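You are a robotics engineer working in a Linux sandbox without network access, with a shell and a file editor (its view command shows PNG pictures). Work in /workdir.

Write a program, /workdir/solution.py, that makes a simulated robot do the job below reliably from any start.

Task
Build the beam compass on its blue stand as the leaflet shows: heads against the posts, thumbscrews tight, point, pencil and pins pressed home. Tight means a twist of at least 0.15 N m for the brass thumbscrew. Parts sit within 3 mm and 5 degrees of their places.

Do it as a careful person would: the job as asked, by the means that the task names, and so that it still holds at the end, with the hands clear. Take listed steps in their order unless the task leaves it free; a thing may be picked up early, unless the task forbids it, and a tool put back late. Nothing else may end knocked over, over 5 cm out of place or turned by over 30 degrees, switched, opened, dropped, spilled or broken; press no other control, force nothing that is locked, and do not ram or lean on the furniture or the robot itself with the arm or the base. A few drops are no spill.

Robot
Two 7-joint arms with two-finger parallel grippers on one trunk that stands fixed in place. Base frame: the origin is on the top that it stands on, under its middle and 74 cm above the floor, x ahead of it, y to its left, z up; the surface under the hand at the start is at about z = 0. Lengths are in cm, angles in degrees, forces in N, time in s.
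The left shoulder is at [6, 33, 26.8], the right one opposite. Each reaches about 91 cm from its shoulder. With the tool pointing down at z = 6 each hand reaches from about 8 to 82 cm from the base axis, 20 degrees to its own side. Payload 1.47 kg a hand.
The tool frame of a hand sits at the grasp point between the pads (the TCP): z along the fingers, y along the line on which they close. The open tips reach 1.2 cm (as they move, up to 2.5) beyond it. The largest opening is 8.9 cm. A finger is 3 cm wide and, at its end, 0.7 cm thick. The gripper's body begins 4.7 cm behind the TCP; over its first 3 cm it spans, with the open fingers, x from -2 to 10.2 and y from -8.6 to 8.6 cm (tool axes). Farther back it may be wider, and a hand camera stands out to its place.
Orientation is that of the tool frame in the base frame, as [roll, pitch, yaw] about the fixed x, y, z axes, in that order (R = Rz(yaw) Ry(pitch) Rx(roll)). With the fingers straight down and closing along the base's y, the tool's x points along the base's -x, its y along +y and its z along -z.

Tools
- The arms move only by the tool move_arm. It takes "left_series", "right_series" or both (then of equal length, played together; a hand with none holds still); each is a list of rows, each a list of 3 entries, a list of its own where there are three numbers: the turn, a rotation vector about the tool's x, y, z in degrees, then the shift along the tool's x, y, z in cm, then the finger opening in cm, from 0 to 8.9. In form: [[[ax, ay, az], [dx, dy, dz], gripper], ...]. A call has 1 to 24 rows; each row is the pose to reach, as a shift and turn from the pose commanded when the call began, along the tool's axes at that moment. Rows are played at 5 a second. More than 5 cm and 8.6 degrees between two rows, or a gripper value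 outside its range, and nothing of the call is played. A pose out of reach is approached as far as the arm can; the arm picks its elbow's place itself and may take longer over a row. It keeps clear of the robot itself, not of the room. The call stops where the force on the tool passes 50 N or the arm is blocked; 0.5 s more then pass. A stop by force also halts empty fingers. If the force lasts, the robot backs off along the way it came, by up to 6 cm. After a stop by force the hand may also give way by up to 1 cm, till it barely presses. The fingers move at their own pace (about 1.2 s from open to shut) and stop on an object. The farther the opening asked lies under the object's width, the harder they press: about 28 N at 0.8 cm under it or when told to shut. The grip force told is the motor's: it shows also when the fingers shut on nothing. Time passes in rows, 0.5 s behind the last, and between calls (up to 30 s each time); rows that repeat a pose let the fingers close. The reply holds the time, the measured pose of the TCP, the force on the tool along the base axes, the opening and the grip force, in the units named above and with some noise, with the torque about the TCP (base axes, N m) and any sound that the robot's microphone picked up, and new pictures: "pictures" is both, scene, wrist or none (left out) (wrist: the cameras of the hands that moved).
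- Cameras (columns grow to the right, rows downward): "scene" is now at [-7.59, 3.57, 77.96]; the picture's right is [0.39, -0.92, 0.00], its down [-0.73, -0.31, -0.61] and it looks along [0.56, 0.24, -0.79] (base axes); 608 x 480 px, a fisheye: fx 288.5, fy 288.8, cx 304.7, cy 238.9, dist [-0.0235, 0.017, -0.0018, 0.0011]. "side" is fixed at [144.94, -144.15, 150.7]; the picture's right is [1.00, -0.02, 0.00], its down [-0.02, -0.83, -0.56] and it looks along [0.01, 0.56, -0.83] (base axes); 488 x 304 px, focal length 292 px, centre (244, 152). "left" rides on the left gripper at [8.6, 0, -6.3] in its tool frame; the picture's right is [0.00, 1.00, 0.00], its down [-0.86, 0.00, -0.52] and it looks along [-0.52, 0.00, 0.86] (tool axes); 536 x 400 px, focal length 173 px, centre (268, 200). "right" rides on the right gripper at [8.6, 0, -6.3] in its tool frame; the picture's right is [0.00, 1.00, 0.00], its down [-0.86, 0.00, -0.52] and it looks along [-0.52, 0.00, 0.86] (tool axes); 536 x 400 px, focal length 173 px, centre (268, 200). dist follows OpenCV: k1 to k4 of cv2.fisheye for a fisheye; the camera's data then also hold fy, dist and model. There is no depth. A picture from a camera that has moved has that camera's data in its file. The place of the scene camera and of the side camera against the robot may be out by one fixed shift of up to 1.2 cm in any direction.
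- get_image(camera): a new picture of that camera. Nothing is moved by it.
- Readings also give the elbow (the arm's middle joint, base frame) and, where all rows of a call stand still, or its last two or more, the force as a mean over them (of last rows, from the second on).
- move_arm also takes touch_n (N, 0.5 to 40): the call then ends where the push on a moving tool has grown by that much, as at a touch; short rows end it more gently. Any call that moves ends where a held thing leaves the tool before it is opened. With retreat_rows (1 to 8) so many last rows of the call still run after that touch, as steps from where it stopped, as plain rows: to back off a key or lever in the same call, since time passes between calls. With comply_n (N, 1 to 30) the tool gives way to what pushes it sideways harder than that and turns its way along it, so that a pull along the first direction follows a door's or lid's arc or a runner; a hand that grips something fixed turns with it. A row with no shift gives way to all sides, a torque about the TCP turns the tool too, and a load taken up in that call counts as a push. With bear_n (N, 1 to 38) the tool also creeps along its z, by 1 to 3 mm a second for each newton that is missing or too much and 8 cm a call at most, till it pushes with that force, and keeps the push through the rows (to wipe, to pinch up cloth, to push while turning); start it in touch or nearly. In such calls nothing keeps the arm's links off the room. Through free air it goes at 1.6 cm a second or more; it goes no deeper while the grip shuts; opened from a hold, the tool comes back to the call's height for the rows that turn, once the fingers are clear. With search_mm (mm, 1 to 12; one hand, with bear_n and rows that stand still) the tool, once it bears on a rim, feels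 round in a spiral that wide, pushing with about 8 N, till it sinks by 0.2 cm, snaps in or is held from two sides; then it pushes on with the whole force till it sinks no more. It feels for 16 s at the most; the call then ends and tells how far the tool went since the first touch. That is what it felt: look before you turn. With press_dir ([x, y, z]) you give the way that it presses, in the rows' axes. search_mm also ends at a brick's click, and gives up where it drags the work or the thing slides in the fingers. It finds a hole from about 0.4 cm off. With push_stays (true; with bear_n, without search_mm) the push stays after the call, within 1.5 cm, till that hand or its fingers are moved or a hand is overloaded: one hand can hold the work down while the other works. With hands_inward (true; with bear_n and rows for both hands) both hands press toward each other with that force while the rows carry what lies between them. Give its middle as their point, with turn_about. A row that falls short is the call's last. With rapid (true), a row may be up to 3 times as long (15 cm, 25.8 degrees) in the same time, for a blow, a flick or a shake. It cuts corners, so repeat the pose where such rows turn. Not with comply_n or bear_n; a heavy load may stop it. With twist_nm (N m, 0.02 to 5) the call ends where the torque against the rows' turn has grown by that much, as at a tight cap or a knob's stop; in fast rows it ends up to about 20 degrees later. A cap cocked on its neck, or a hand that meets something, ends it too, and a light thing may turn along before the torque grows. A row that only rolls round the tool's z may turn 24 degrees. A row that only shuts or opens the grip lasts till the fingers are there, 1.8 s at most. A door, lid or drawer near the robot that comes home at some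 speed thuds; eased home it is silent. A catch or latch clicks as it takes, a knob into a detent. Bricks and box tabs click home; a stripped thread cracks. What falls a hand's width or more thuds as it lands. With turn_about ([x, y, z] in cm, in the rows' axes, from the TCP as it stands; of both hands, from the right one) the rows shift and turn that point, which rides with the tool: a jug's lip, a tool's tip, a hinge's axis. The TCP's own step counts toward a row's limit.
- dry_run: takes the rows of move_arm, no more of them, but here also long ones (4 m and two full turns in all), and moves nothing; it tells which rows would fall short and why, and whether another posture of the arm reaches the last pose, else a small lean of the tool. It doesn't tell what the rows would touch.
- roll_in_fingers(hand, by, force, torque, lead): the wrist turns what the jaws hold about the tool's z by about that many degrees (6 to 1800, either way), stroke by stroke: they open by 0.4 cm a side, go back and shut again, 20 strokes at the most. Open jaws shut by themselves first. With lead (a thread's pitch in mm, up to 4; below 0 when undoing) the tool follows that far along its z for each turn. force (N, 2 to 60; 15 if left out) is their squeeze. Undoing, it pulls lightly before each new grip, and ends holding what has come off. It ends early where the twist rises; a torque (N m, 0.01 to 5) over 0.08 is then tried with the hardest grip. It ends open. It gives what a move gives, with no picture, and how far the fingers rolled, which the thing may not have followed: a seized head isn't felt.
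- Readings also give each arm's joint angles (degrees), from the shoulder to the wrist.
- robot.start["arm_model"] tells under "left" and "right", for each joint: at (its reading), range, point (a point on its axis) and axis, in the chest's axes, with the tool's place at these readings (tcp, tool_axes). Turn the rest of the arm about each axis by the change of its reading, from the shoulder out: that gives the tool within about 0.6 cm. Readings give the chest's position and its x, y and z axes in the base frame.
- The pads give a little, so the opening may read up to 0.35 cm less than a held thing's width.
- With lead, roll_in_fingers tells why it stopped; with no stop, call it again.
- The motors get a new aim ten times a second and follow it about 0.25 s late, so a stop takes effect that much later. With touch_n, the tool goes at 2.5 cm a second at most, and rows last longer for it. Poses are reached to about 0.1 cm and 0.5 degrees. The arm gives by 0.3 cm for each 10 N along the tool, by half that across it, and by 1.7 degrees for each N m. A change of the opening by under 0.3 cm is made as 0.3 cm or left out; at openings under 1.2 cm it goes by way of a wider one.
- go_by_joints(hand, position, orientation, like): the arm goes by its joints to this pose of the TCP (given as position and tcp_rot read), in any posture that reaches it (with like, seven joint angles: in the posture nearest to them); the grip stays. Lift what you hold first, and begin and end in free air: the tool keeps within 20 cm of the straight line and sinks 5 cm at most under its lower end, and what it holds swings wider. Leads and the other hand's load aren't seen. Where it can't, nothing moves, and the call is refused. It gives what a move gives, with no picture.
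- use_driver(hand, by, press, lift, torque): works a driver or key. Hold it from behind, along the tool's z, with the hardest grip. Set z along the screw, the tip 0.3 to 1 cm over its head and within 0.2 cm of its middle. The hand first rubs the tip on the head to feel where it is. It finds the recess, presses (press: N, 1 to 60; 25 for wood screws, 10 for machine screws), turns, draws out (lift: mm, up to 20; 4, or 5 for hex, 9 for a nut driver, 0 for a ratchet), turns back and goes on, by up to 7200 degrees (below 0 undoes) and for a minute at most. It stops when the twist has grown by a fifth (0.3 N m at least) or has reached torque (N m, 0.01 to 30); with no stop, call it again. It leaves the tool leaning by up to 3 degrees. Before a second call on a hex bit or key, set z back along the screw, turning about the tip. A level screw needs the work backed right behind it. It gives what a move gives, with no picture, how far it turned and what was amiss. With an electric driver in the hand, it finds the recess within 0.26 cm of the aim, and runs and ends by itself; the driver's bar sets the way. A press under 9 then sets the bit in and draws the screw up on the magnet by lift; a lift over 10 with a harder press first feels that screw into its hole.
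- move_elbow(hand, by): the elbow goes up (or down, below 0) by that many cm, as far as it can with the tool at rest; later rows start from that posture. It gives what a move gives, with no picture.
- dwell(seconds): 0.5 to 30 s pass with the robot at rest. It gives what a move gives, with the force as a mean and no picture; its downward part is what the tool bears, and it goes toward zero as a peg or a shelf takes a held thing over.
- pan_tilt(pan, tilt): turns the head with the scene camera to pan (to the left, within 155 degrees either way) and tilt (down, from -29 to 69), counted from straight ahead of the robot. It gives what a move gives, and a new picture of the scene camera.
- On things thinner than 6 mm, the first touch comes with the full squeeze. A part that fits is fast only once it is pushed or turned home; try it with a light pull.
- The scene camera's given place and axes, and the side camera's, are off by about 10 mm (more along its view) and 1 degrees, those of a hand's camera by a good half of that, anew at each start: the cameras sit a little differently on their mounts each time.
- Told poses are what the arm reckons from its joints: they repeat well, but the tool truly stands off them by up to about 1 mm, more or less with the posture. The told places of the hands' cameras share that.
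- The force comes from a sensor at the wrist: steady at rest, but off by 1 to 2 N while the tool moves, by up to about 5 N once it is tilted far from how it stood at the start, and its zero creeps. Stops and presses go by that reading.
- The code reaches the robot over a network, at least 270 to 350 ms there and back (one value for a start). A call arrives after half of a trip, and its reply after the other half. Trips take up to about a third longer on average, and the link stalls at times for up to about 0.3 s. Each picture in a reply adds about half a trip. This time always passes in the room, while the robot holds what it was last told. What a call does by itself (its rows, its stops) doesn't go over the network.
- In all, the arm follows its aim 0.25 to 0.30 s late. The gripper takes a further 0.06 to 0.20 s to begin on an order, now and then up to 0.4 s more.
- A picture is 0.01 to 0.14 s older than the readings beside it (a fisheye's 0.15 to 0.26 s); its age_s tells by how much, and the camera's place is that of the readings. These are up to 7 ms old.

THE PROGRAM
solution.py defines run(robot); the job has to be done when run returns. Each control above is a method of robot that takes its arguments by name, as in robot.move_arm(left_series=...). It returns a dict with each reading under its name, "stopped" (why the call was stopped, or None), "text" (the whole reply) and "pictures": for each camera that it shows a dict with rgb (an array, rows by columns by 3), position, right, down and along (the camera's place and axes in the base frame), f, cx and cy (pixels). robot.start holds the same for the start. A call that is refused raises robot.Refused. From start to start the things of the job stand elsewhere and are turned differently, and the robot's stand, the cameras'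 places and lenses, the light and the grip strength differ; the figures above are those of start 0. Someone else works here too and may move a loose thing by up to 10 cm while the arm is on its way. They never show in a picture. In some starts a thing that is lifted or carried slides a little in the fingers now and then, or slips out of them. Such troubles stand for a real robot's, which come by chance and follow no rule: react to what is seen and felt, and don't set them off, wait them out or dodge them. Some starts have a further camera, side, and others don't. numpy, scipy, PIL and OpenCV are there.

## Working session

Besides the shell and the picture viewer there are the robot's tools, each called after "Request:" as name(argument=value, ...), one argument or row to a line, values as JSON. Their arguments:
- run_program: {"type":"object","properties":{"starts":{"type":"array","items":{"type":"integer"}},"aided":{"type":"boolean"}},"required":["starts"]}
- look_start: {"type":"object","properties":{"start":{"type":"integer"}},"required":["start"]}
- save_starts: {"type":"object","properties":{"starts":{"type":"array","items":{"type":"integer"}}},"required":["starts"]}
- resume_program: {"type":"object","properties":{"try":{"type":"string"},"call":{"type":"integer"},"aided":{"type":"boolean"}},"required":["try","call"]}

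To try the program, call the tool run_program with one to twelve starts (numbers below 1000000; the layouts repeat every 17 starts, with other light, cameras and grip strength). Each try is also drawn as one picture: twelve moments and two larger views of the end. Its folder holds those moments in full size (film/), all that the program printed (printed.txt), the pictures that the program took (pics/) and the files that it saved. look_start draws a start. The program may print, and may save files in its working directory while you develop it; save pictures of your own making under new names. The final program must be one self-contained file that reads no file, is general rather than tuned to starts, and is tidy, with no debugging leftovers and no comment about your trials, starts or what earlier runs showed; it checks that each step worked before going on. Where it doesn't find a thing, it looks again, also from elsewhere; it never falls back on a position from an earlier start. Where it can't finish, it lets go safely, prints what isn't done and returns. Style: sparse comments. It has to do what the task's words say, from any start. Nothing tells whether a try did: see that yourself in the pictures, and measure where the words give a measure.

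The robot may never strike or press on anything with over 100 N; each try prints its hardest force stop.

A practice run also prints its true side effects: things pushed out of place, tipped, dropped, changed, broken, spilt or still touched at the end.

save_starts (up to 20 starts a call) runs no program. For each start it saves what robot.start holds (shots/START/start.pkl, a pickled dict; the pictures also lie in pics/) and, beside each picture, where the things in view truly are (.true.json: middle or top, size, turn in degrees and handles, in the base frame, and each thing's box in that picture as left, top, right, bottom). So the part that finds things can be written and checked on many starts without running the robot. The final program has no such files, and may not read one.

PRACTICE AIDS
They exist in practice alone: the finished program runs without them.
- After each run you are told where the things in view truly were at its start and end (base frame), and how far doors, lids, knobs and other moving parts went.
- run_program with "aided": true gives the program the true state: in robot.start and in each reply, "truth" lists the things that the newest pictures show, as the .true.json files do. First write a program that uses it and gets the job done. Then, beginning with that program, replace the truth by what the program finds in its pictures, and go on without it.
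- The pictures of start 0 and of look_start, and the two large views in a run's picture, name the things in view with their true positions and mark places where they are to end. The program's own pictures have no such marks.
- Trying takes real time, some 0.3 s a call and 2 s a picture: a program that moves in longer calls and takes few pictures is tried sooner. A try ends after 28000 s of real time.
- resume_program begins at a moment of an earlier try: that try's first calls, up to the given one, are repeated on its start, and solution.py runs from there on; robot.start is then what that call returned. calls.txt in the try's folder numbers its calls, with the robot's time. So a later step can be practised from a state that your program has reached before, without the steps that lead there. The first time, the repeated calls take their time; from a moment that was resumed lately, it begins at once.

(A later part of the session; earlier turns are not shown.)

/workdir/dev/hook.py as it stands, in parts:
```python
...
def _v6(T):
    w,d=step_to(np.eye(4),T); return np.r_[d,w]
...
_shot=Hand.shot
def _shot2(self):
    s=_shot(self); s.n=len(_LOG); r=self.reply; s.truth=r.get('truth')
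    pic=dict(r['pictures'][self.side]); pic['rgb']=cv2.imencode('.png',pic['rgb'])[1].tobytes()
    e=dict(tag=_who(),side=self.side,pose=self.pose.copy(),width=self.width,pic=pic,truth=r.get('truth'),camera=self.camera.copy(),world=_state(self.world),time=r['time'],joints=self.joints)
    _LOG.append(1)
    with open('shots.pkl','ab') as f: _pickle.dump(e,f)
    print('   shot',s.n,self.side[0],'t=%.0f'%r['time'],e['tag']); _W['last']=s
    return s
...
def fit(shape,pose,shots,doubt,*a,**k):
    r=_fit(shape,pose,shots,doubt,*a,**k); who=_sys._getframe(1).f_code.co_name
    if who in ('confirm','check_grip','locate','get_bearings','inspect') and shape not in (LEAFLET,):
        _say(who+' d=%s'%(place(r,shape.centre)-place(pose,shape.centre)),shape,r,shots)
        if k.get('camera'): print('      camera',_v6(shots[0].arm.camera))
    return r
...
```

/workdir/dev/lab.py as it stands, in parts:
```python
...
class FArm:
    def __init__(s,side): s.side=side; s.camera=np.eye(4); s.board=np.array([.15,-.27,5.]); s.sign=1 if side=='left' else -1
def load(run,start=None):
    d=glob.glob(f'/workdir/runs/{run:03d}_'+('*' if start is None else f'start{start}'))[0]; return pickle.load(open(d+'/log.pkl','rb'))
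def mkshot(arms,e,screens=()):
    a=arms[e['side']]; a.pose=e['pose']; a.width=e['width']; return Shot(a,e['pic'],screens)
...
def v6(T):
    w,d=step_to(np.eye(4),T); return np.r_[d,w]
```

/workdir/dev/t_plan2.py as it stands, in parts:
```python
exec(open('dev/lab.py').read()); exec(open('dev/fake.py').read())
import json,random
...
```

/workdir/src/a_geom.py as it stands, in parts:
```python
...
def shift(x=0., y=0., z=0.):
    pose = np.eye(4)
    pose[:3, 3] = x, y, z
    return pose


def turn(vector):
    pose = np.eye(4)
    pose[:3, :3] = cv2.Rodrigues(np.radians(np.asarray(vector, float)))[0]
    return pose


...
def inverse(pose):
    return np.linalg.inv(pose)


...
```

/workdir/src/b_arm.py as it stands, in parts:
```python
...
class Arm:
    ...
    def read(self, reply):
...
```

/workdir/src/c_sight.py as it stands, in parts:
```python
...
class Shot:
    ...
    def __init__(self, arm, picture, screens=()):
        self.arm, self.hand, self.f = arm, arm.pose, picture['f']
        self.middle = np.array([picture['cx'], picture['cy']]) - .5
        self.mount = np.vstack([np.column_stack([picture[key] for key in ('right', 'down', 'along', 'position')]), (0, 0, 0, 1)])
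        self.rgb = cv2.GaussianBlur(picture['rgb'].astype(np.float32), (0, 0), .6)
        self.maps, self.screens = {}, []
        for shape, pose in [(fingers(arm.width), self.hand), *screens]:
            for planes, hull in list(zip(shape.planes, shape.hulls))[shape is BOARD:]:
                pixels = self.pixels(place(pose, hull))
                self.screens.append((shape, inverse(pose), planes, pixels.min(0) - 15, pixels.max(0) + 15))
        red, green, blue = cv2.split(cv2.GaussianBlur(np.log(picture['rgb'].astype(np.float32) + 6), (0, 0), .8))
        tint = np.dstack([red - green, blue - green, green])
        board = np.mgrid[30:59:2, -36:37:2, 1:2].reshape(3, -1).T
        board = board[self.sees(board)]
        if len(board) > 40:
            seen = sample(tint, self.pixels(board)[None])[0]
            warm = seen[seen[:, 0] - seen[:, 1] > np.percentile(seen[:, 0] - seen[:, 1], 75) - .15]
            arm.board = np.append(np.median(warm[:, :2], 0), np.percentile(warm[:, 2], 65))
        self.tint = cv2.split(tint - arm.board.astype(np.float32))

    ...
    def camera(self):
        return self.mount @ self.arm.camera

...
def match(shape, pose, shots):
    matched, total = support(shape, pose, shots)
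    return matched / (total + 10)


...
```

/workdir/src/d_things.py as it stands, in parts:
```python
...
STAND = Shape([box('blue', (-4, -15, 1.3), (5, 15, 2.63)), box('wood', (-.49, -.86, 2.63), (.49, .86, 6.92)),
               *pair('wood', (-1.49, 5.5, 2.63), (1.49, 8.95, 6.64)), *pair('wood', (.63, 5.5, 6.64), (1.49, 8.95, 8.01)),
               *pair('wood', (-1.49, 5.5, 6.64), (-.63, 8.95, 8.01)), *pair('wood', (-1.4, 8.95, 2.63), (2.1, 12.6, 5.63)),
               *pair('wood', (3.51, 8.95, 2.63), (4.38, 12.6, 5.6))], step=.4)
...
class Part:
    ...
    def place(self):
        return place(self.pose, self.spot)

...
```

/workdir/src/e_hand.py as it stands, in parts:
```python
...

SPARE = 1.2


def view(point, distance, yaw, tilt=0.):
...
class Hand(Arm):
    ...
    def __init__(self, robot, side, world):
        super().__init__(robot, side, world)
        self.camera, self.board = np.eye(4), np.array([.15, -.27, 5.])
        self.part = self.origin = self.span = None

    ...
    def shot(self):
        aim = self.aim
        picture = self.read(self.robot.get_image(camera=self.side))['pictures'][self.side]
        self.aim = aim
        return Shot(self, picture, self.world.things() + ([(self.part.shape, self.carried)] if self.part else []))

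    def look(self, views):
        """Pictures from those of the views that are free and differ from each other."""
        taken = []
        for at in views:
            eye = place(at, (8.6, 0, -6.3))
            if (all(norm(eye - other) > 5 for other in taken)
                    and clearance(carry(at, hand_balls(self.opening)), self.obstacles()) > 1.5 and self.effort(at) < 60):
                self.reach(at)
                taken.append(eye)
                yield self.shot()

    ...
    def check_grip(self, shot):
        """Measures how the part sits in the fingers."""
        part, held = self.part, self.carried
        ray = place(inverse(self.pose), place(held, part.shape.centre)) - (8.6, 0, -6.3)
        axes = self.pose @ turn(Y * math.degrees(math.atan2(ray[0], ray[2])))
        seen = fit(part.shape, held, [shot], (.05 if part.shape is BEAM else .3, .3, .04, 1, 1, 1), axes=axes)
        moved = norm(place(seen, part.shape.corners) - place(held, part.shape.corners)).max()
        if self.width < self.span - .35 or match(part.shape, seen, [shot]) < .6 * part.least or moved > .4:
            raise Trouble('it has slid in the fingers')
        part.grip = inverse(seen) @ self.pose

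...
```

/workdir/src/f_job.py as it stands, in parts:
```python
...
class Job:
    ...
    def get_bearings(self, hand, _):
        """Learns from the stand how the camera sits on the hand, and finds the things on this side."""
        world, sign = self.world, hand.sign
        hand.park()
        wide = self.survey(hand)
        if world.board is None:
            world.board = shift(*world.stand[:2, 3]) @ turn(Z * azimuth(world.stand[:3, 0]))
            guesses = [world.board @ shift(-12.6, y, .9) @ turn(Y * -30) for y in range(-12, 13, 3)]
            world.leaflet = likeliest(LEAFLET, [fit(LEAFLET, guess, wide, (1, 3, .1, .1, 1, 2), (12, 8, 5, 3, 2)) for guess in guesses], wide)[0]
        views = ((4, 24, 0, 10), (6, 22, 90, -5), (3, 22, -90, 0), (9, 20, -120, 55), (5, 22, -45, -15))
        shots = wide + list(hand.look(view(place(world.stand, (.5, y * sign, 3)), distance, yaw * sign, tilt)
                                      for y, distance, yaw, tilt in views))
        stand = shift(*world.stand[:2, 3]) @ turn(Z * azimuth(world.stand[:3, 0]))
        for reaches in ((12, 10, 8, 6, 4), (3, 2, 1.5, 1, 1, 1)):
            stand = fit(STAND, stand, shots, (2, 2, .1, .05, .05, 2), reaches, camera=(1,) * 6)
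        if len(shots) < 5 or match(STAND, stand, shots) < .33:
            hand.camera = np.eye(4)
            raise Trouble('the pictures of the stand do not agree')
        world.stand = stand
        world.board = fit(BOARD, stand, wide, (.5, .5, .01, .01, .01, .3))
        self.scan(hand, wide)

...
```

```bash
cd /workdir; python3 - <<'E'
s=open('src/c_sight.py').read()
s=s.replace("""        self.mount = np.vstack([np.column_stack([picture[key] for key in ('right', 'down', 'along', 'position')]), (0, 0, 0, 1)])
""","")
s=s.replace("return self.mount @ self.arm.camera","return self.hand @ self.arm.camera")
open('src/c_sight.py','w').write(s)
s=open('src/e_hand.py').read()
s=s.replace("SPARE = 1.2\n","SPARE = 1.2\nCAMERA = shift(8.6, 0, -6.3) @ turn(Y * -31.1) @ turn(Z * 90)\n")
s=s.replace("self.camera, self.board = np.eye(4), np.array","self.camera, self.board = CAMERA, np.array")
s=s.replace("""        aim = self.aim
        picture = self.read(self.robot.get_image(camera=self.side))['pictures'][self.side]
        self.aim = aim
""","""        picture = self.robot.get_image(camera=self.side)['pictures'][self.side]
""")
s=s.replace("eye = place(at, (8.6, 0, -6.3))","eye = (at @ CAMERA)[:3, 3]").replace("- (8.6, 0, -6.3)","- CAMERA[:3, 3]")
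open('src/e_hand.py','w').write(s)
s=open('src/f_job.py').read()
s=s.replace("hand.camera = np.eye(4)","hand.camera = CAMERA")
open('src/f_job.py','w').write(s)
s=open('dev/lab.py').read()
s=s.replace("s.camera=np.eye(4)","s.camera=CAMERA")
open('dev/lab.py','w').write(s)
s=open('dev/hook.py').read()
s=s.replace("""    s=_shot(self); s.n=len(_LOG); r=self.reply; s.truth=r.get('truth')
""","""    r={}
    class R:
        def get_image(_,camera): r.update(real.get_image(camera=camera)); return r
    real=self.robot; self.robot=R()
    try: s=_shot(self)
    finally: self.robot=real
    s.n=len(_LOG); s.truth=r.get('truth'); r['time']=self.reply['time']
""").replace("_v6(shots[0].arm.camera)","_v6(inverse(CAMERA)@shots[0].arm.camera)")
open('dev/hook.py','w').write(s)
E
cat > dev/t_cal2.py <<'E'
exec(open('dev/lab.py').read())
CAL={}
for s in (0,3,7,9):
    log=load(29,s); T=log.pop(); arms={k:FArm(k) for k in ('left','right')}
    yc=T['compass stand']['centre'][1]
    for side in arms:
      for rigid in (0,1):
        arms[side].camera=CAMERA
        es=[dict(e) for e in log if e['side']==side and e['tag'].startswith(('survey','cal'))]
        if not rigid:
            for e in es:
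                p=e['pic']; e['pose']=np.vstack([np.column_stack([p[k] for k in ('right','down','along','position')]),(0,0,0,1)])@inverse(CAMERA)
        shots=[mkshot(arms,e) for e in es]; S=shift(39,yc,0)
        for reaches in ((12,10,8,6,4),(3,2,1.5,1,1,1)): S=fit(STAND,S,shots,(2,2,.1,.05,.05,2),reaches,camera=(1,)*6)
        print(s,side,rigid,v6(S)-(39,yc,0,0,0,0),'cam',v6(inverse(CAMERA)@arms[side].camera),'%.3f'%match(STAND,S,shots),np.array([match(STAND,S,[x]) for x in shots]))
      CAL[s,side]=(arms[side].camera,S)
pickle.dump(CAL,open('dev/cal29.pkl','wb'))
E
python3 dev/t_cal2.py
```

```text
0 left 0 [-0.09 -0.02 -0.    0.02  0.   -0.07] cam [-0.52 -0.04  0.3  -0.02 -0.17 -0.29] 0.504 [0.53 0.57 0.52 0.53 0.49 0.5  0.44]
0 left 1 [-0.06  0.05 -0.05  0.03  0.01 -0.15] cam [-0.49 -0.02  0.34  0.03 -0.27 -0.2 ] 0.498 [0.52 0.58 0.51 0.52 0.49 0.49 0.43]
0 right 0 [ 0.15  0.16 -0.03  0.01 -0.01  0.02] cam [-0.36 -0.78 -1.   -0.35  0.08  0.28] 0.510 [0.52 0.62 0.47 0.54 0.54 0.49 0.47]
0 right 1 [ 0.11  0.05 -0.04  0.01 -0.   -0.14] cam [-0.37 -0.76 -1.05 -0.35  0.08  0.43] 0.507 [0.51 0.6  0.48 0.55 0.54 0.5  0.45]
3 left 0 [-0.06  0.08  0.01  0.02  0.01 -0.07] cam [-0.63  0.11 -0.1  -0.6  -0.48  0.14] 0.514 [0.53 0.51 0.54 0.55 0.53 0.5  0.45]
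3 left 1 [-0.04 -0.01 -0.01  0.04  0.01 -0.15] cam [-0.64  0.13 -0.12 -0.55 -0.41  0.3 ] 0.498 [0.51 0.51 0.52 0.54 0.52 0.47 0.44]
3 right 0 [ 0.11 -0.03  0.03  0.03  0.03 -0.01] cam [-0.4   0.25 -1.43 -0.23  0.02  0.43] 0.504 [0.5  0.53 0.51 0.52 0.51 0.47 0.49]
3 right 1 [ 0.01 -0.04  0.01 -0.01  0.04  0.05] cam [-0.39  0.25 -1.44 -0.25  0.03  0.36] 0.505 [0.5  0.53 0.51 0.52 0.51 0.48 0.49]
7 left 0 [-0.09 -0.03  0.02  0.    0.05 -0.07] cam [ 0.63 -0.22  0.4  -0.39  0.05 -0.33] 0.498 [0.5  0.51 0.48 0.5  0.53 0.48 0.48]
7 left 1 [-0.05  0.07  0.01  0.04  0.04 -0.05] cam [ 0.66 -0.15  0.36 -0.28 -0.04 -0.42] 0.496 [0.5  0.52 0.49 0.48 0.52 0.47 0.49]
7 right 0 [ 0.02  0.05  0.04 -0.04  0.01 -0.02] cam [ 0.59 -0.22 -0.07  0.51 -0.   -0.32] 0.512 [0.54 0.57 0.52 0.57 0.52 0.5  0.43]
7 right 1 [-0.01 -0.04  0.04 -0.03  0.01 -0.04] cam [ 0.6  -0.12 -0.13  0.69  0.11 -0.33] 0.504 [0.54 0.57 0.51 0.53 0.52 0.49 0.43]
9 left 0 [ 0.06  0.05 -0.01 -0.03  0.01 -0.16] cam [-0.24 -0.06 -0.09 -0.53  0.32  0.02] 0.515 [0.54 0.56 0.52 0.56 0.51 0.5  0.45]
9 left 1 [-0.03  0.01  0.01 -0.01  0.02 -0.17] cam [-0.21 -0.05 -0.14 -0.55  0.27  0.05] 0.514 [0.53 0.55 0.52 0.56 0.52 0.5  0.45]
9 right 0 [ 0.02 -0.16  0.05  0.01  0.02  0.  ] cam [ 0.72  0.45 -0.18 -0.51  0.26 -0.94] 0.495 [0.51 0.53 0.52 0.54 0.49 0.48 0.42]
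9 right 1 [ 0.02 -0.03  0.02 -0.03  0.01 -0.02] cam [ 0.73  0.45 -0.22 -0.53  0.24 -0.91] 0.486 [0.52 0.52 0.49 0.54 0.48 0.48 0.4 ]
```

```bash
cd /workdir && wc -l src/* dev/hook.py && cat src/a_geom.py src/b_arm.py
```

```text
  107 src/a_geom.py
  234 src/b_arm.py
  259 src/c_sight.py
  188 src/d_things.py
  218 src/e_hand.py
  305 src/f_job.py
   73 dev/hook.py
 1384 total
"""Builds the beam compass: beam, heads, thumbscrews, point and pencil, pins.

Lengths are in cm and angles in degrees. A pose is a 4x4 matrix in the base frame.
"""
import contextlib
import itertools
import math

import cv2
import numpy as np
from scipy.spatial.transform import Rotation

X, Y, Z = np.eye(3)


class Trouble(Exception):
    """A step did not work out; it may be tried again."""


# ---------------------------------------------------------------- poses

def shift(x=0., y=0., z=0.):
    pose = np.eye(4)
    pose[:3, 3] = x, y, z
    return pose


def turn(vector):
    pose = np.eye(4)
    pose[:3, :3] = cv2.Rodrigues(np.radians(np.asarray(vector, float)))[0]
    return pose


def down(yaw, tilt=0., roll=0.):
    """Fingers down, camera toward yaw; tilt raises the camera's side."""
    return turn(Z * yaw) @ turn(X * 180) @ turn(Y * tilt) @ turn(X * roll)


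def inverse(pose):
    return np.linalg.inv(pose)


def place(pose, points):
    return np.asarray(points, float) @ pose[:3, :3].T + pose[:3, 3]


def step_to(start, goal):
    """Turn and shift from start to goal, along the axes of start."""
    step = inverse(start) @ goal
    return Rotation.from_matrix(step[:3, :3]).as_rotvec(degrees=True), step[:3, 3]


def line(start, goal, cm, degrees):
    spin, move = step_to(start, goal)
    count = max(1, math.ceil(norm(move) / cm), math.ceil(norm(spin) / degrees))
    return [start @ shift(*move * k / count) @ turn(spin * k / count) for k in range(1, count + 1)]


def euler(pose):
    yaw = azimuth(pose[:3, 0])
    rest = turn(Z * -yaw) @ pose
    return [math.degrees(math.atan2(-rest[1, 2], rest[1, 1])), math.degrees(math.atan2(-rest[2, 0], rest[0, 0])), yaw]


def norm(vectors):
    return np.linalg.norm(vectors, axis=-1)


def unit(vectors):
    return vectors / np.maximum(norm(vectors), 1e-9)[..., None]


def azimuth(vector):
    return math.degrees(math.atan2(vector[1], vector[0]))


def angle(a, b):
    return math.degrees(math.acos(np.clip(unit(a) @ unit(b), -1, 1)))


def wrap(degrees):
    return (degrees + 180) % 360 - 180


def block(pose, low, high, round=False):
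    """An obstacle, square or round about its z: the pose of its middle and its half sizes."""
    low, high = np.array(low, float), np.array(high, float)
    return pose @ shift(*(low + high) / 2), np.abs(high - low)[int(round):] / 2


def clearance(balls, blocks):
    """Least gap between balls (..., n, 4: middle and radius) and blocks."""
    least = np.full(balls.shape[:-2], 20.)
    for pose, half in blocks:
        local = np.abs((balls[..., :3] - pose[:3, 3]) @ pose[:3, :3])
        out = (local if len(half) == 3 else np.stack([norm(local[..., :2]), local[..., 2]], -1)) - half
        gap = norm(np.maximum(out, 0)) + np.minimum(out.max(-1), 0) - balls[..., 3]
        least = np.minimum(least, gap.min(-1))
    return least


def carry(poses, balls):
    """Balls (n, 4) of a frame, at each of its poses (..., 4, 4)."""
    middles = balls[:, :3] @ np.swapaxes(poses[..., :3, :3], -1, -2) + poses[..., None, :3, 3]
    return np.concatenate([middles, np.broadcast_to(balls[:, 3:], middles.shape[:-1] + (1,))], -1)


# ---------------------------------------------------------------- arms

OPEN = 8.9
GIVE = np.array([.015, .015, .03])
# Balls (ahead, inward, up, radius) round links 1 to 6, from the shoulder, with all joints at zero.
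LINKS = [[(0, 6.5, 0, 6.2), (4.9, 10.9, 0, 1.7), (-4.9, 10.9, 0, 1.7)],
         [(0, 6.2, 5, 6.4), (0, 5.5, 10, 6.4), (0, 3, 15, 6), (0, 0, 20, 5.5)],
         [(2, 0, 27, 7.5)],
         [(4, 0, 33, 8), (0, 0, 41, 6.5), (-2.5, 0, 48, 5.5)],
         [(-2.5, 0, 55, 5.5), (-2.5, 0, 63.6, 7)],
         [(-10.1, 0, 63.6, 5.5), (-10.1, 0, 70, 4.5)]]
PALM = [(0, 2.5, -7.3, 3.2), (0, -2.5, -7.3, 3.2), (0, 1.5, -12, 4.3), (0, -1.5, -12, 4.3), (0, 0, -16, 4.8),
        (-3.8, 0, -10, 2.7), (9, 0, -7.4, 3), (6, 0, -10.5, 1.6)]


def tip(opening):
    """How far the fingertips reach beyond the TCP."""
    return math.sqrt(5.5 ** 2 - (opening / 2 - .9) ** 2) - 2.95


def hand_balls(opening):
    half, end = opening / 2, tip(opening)
    outline = [(.3, .3, .35), (.3, 1.1, .35), (.6, 2.2, .65), (.7, 3.4, .8), (1.4, 4.8, 1), (2.4, 6.3, 1.2), (3.4, 7.6, 1.4)]
    fingers = [(x * (1.6 - r), y * (half + out), end - back, r)
               for out, back, r in outline for y in (-1, 1) for x in ((-1, -.5, 0, .5, 1) if r < .5 else (-1, 0, 1))]
    return np.array(fingers + PALM)


class Chain:
    """Kinematics of one arm, for many postures at once."""

    def __init__(self, model, chest):
        self.low, self.high = np.array(model['range'], float).T
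        self.points, self.axes = np.array(model['point']) + chest, unit(np.array(model['axis'], float))
        self.tool = shift(*np.array(model['tcp']) + chest)
        self.tool[:3, :3] = Rotation.from_matrix(np.array(model['tool_axes']).T).as_matrix()
        self.twists = np.zeros((7, 4, 4))
        self.twists[:, :3, :3] = np.cross(np.eye(3), self.axes[:, None])
        self.twists[:, :3, 3] = np.cross(self.points, self.axes)
        self.zero = np.array(model['at'], float)
        upright = self.links(np.zeros(7))
        shoulder = place(upright[0], self.points[1])
        mirror = np.array([1, -np.sign(shoulder[1]), 1, 1])
        self.balls = [carry(inverse(link) @ shift(*shoulder), np.array(balls) * mirror)
                      for link, balls in zip(upright, LINKS)]

    def links(self, joints):
        angles = np.radians(joints - self.zero)[..., None, None]
        frames = np.eye(4) + np.sin(angles) * self.twists + (1 - np.cos(angles)) * (self.twists @ self.twists)
        for k in range(1, 7):
            frames[..., k, :, :] = frames[..., k - 1, :, :] @ frames[..., k, :, :]
        return frames

    def pose(self, joints):
        return self.links(joints)[..., 6, :, :] @ self.tool

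    def body(self, joints):
        frames = self.links(joints)
        return np.concatenate([carry(frames[..., k, :, :], balls) for k, balls in enumerate(self.balls)], -2)

    def solve(self, pose, joints, rounds):
        """Least joint motion toward the pose; also tells which postures got there."""
        joints = joints.copy()
        for _ in range(rounds):
            frames = self.links(joints)
            tool = frames[:, 6] @ self.tool
            axes = np.einsum('nkij,kj->nki', frames[..., :3, :3], self.axes)
            points = np.einsum('nkij,kj->nki', frames[..., :3, :3], self.points) + frames[..., :3, 3]
            spin = np.cross(tool[:, :3, :3], pose[:3, :3], axisa=1, axisb=0).sum(1) / 2
            error = np.hstack([pose[:3, 3] - tool[:, :3, 3], 20 * spin])
            jacobian = np.concatenate([np.cross(axes, tool[:, None, :3, 3] - points), 20 * axes], -1)
            square = np.swapaxes(jacobian, 1, 2) @ jacobian + .3 * np.eye(6)
            change = np.degrees(jacobian @ np.linalg.solve(square, error[..., None]))[..., 0]
            joints += change / np.maximum(1, np.abs(change).max(1) / 25)[:, None]
        return joints, np.abs(self.pose(joints) - pose).max((1, 2)) < .02

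    def postures(self, pose, near):
        seeds = [[j1, j2, j3, 115, j5, j6, j7]
                 for j1, j2, j3 in ((20, 0, 0), (45, -5, -25), (70, -20, -50), (95, -35, -70), (120, -45, -80),
                                    (145, -45, -100), (60, 30, -45), (85, 30, -75))
                 for j5, j6 in ((0, 70), (90, 80), (-90, 80), (0, -40)) for j7 in (-120, 0, 120)]
        joints, good = self.solve(pose, np.array(seeds + [near], float), 30)
        joints = wrap(joints[good])
        joints = joints[(self.margin(joints) > 3) & (joints[:, 0] > 15)]
        return joints[np.unique(np.round(joints / 12), axis=0, return_index=True)[1]]

    def margin(self, joints):
        return np.minimum(joints - self.low, self.high - joints).min(-1)


class Arm:
    def __init__(self, robot, side, world):
        self.robot, self.side, self.world = robot, side, world
        self.sign = 1 if side == 'left' else -1
        self.chain = Chain(robot.start['arm_model'][side], np.array(robot.start['chest position']))
        self.load, self.other, self.snapped = np.zeros((0, 4)), None, False
        self.read(robot.start)
        self.opening = OPEN

    def read(self, reply):
        self.reply = reply
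        self.pose = shift(*reply[self.side + '_position'])
        self.pose[:3, :3] = Rotation.from_euler('xyz', reply[self.side + '_tcp_rot'], degrees=True).as_matrix()
        self.joints = np.array(reply[self.side + '_joint angles'], float)
        self.force = np.array(reply[self.side + '_contact_force'], float)
        self.width, self.aim = reply[self.side + '_width'], self.pose
        self.snapped |= 'snap' in str(reply.get('heard'))
        return reply

    def play(self, poses, **options):
        """Rows count from the commanded pose, so that is tracked beside the measured one."""
        rows = [[*(part.tolist() for part in step_to(self.aim, pose)), self.opening] for pose in poses]
        stopped = self.read(self.robot.move_arm(**{self.side + '_series': rows}, **options))['stopped']
        spin, move = step_to(poses[-1], self.pose)
        trust = 1 if stopped or 'bear_n' in options or 'comply_n' in options or norm(move) > .2 or norm(spin) > 1 else .3
        self.aim = poses[-1] @ shift(*move * trust) @ turn(spin * trust)
        return stopped

    def move(self, goal, cm=3., hold=1, **options):
        """Straight to the goal; tells why it stopped early, if it did."""
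        while True:
            poses = line(self.aim, goal, cm, 7.5) + [goal] * hold
            stopped = self.play(poses[:24], **options)
            if stopped or len(poses) <= 24:
                return stopped

    def go(self, goal, cm=3.):
        stopped = self.move(goal, cm)
        if stopped:
            raise Trouble(f'the {self.side} hand was stopped: {stopped}')

    def settle(self, goal, cm=2.):
        for _ in range(3):
            self.go(goal, cm)
            spin, move = step_to(self.pose, goal)
            if norm(move) < .07 and norm(spin) < .35:
                return
        if norm(move) > .3 or norm(spin) > 2:
            raise Trouble(f'the {self.side} hand falls short of its aim')

    def grip(self, opening):
        rows = 2 + math.ceil(abs(opening - self.width) * .7)
        self.opening = float(opening)
        self.play([self.aim] * rows)

    def bear(self, newtons, rows, way=-Z, **options):
        stopped = self.play([self.aim] * rows, bear_n=newtons, press_dir=(way @ self.aim[:3, :3]).tolist(), **options)
        if not stopped:
            self.aim = self.aim @ shift(*-(self.force @ self.aim[:3, :3]) * GIVE)
        return stopped

    def balls(self, joints):
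        hand = np.vstack([hand_balls(self.opening), self.load])
        return np.concatenate([self.chain.body(joints), carry(self.chain.pose(joints), hand)], -2)

    def obstacles(self):
        other = self.other.balls(self.other.joints)
        return self.world.blocks() + [(shift(*ball[:3]), np.full(3, ball[3])) for ball in other if ball[3] > 1.3]

    def strain(self, joints, blocks):
        """Cost of postures: near a joint's limit, folded up, or close to something."""
        room = clearance(self.chain.body(joints), blocks)
        margin = self.chain.margin(joints)
        return (np.maximum(0, 25 - margin) ** 2 / 8 + np.maximum(0, joints[..., 3] - 145) / 2
                + 8 * np.maximum(0, 4 - room) ** 2 + 1000 * ((room < 0) | (margin < 4)))

    def follow(self, joints, poses, blocks):
        """Postures along straight moves through the poses, and the worst cost on the way."""
        track, lost = [joints], np.zeros(len(joints), bool)
        for start, goal in zip(poses, poses[1:]):
            for pose in line(start, goal, 4, 12):
                joints, good = self.chain.solve(pose, joints, 4)
                track.append(joints)
                lost |= ~good
        track = np.array(track)
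        return track, self.strain(track, blocks).max(0) + 1000 * lost

    def options(self, poses, blocks):
        """Postures at the first pose from which the others can be reached, best first."""
        joints = self.chain.postures(poses[0], self.joints)
        if not len(joints):
            return joints, np.zeros(0)
        cost = (self.follow(joints, poses, blocks)[1] + (np.abs(joints[:, 0] - 80) + np.abs(joints[:, 2] + 55)) / 15
                + 15 * (joints[:, 5] < 15))
        order = np.argsort(cost)
        return joints[order], cost[order]

    def effort(self, *poses):
        return min(self.options(poses, self.obstacles())[1], default=1000.)

    def reach(self, *poses, detours=2):
        """Through free air to the first pose, in a posture that suits the moves to the others."""
        blocks = self.obstacles()
        joints, cost = self.options(poses, blocks)
        if not len(joints) or cost[0] >= 1000:
            raise Trouble(f'the {self.side} arm has no posture for a move')
        hand = np.vstack([hand_balls(self.opening), self.load])
        needed = min(1.5, clearance(carry(np.array([self.pose, poses[0]]), hand), blocks).min() - .1)
        straight = np.array(line(self.pose, poses[0], 1.5, 6))
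        if (clearance(carry(straight, hand), blocks).min() > needed and self.joints[0] > 15
                and self.follow(self.joints[None], (self.pose,) + poses, blocks)[1][0] < cost[0] + 4):
            return self.go(poses[0], 4.)
        joints, cost = joints[cost < cost[0] + 40][:16], cost[cost < cost[0] + 40][:16]
        track = self.joints + np.linspace(0, 1, 25)[:, None, None] * (joints - self.joints)
        body = self.chain.body(track)
        room, shoulder = clearance(body, blocks), clearance(body[..., :len(LINKS[0]), :], blocks).min(0)
        free = ((room.min(0) > np.minimum(min(1, room[0, 0] - .3), shoulder - .3))
                & (clearance(carry(self.chain.pose(track), hand), blocks).min(0) > needed))
        cost = cost + np.abs(joints - self.joints).max(1) / 15 + 4 * np.maximum(0, np.minimum(3, shoulder) - room.min(0)) ** 2
        for posture in joints[free][np.argsort(cost[free])][:3]:
            try:
                self.read(self.robot.go_by_joints(hand=self.side, position=poses[0][:3, 3].tolist(),
                                                  orientation=euler(poses[0]), like=posture.tolist()))
            except self.robot.Refused:
                continue
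            if self.reply['stopped']:
                raise Trouble(f'the {self.side} arm was stopped: {self.reply["stopped"]}')
            self.aim = poses[0]
            return
        if not detours:
            raise Trouble(f'the {self.side} arm finds no free way')
        if detours == 2:
            self.go(shift(z=np.clip(24 - self.pose[2, 3], 0, 10)) @ self.pose)
        else:
            self.reach(shift(z=np.clip(30 - poses[0][2, 3], 0, 12)) @ poses[0], *poses, detours=0)
            return self.go(poses[0])
        self.reach(*poses, detours=detours - 1)

    def park(self):
        home = shift(40, 38 * self.sign, 28) @ down(0)
        if np.abs(self.pose - home).max() > .5:
            self.reach(home)
```

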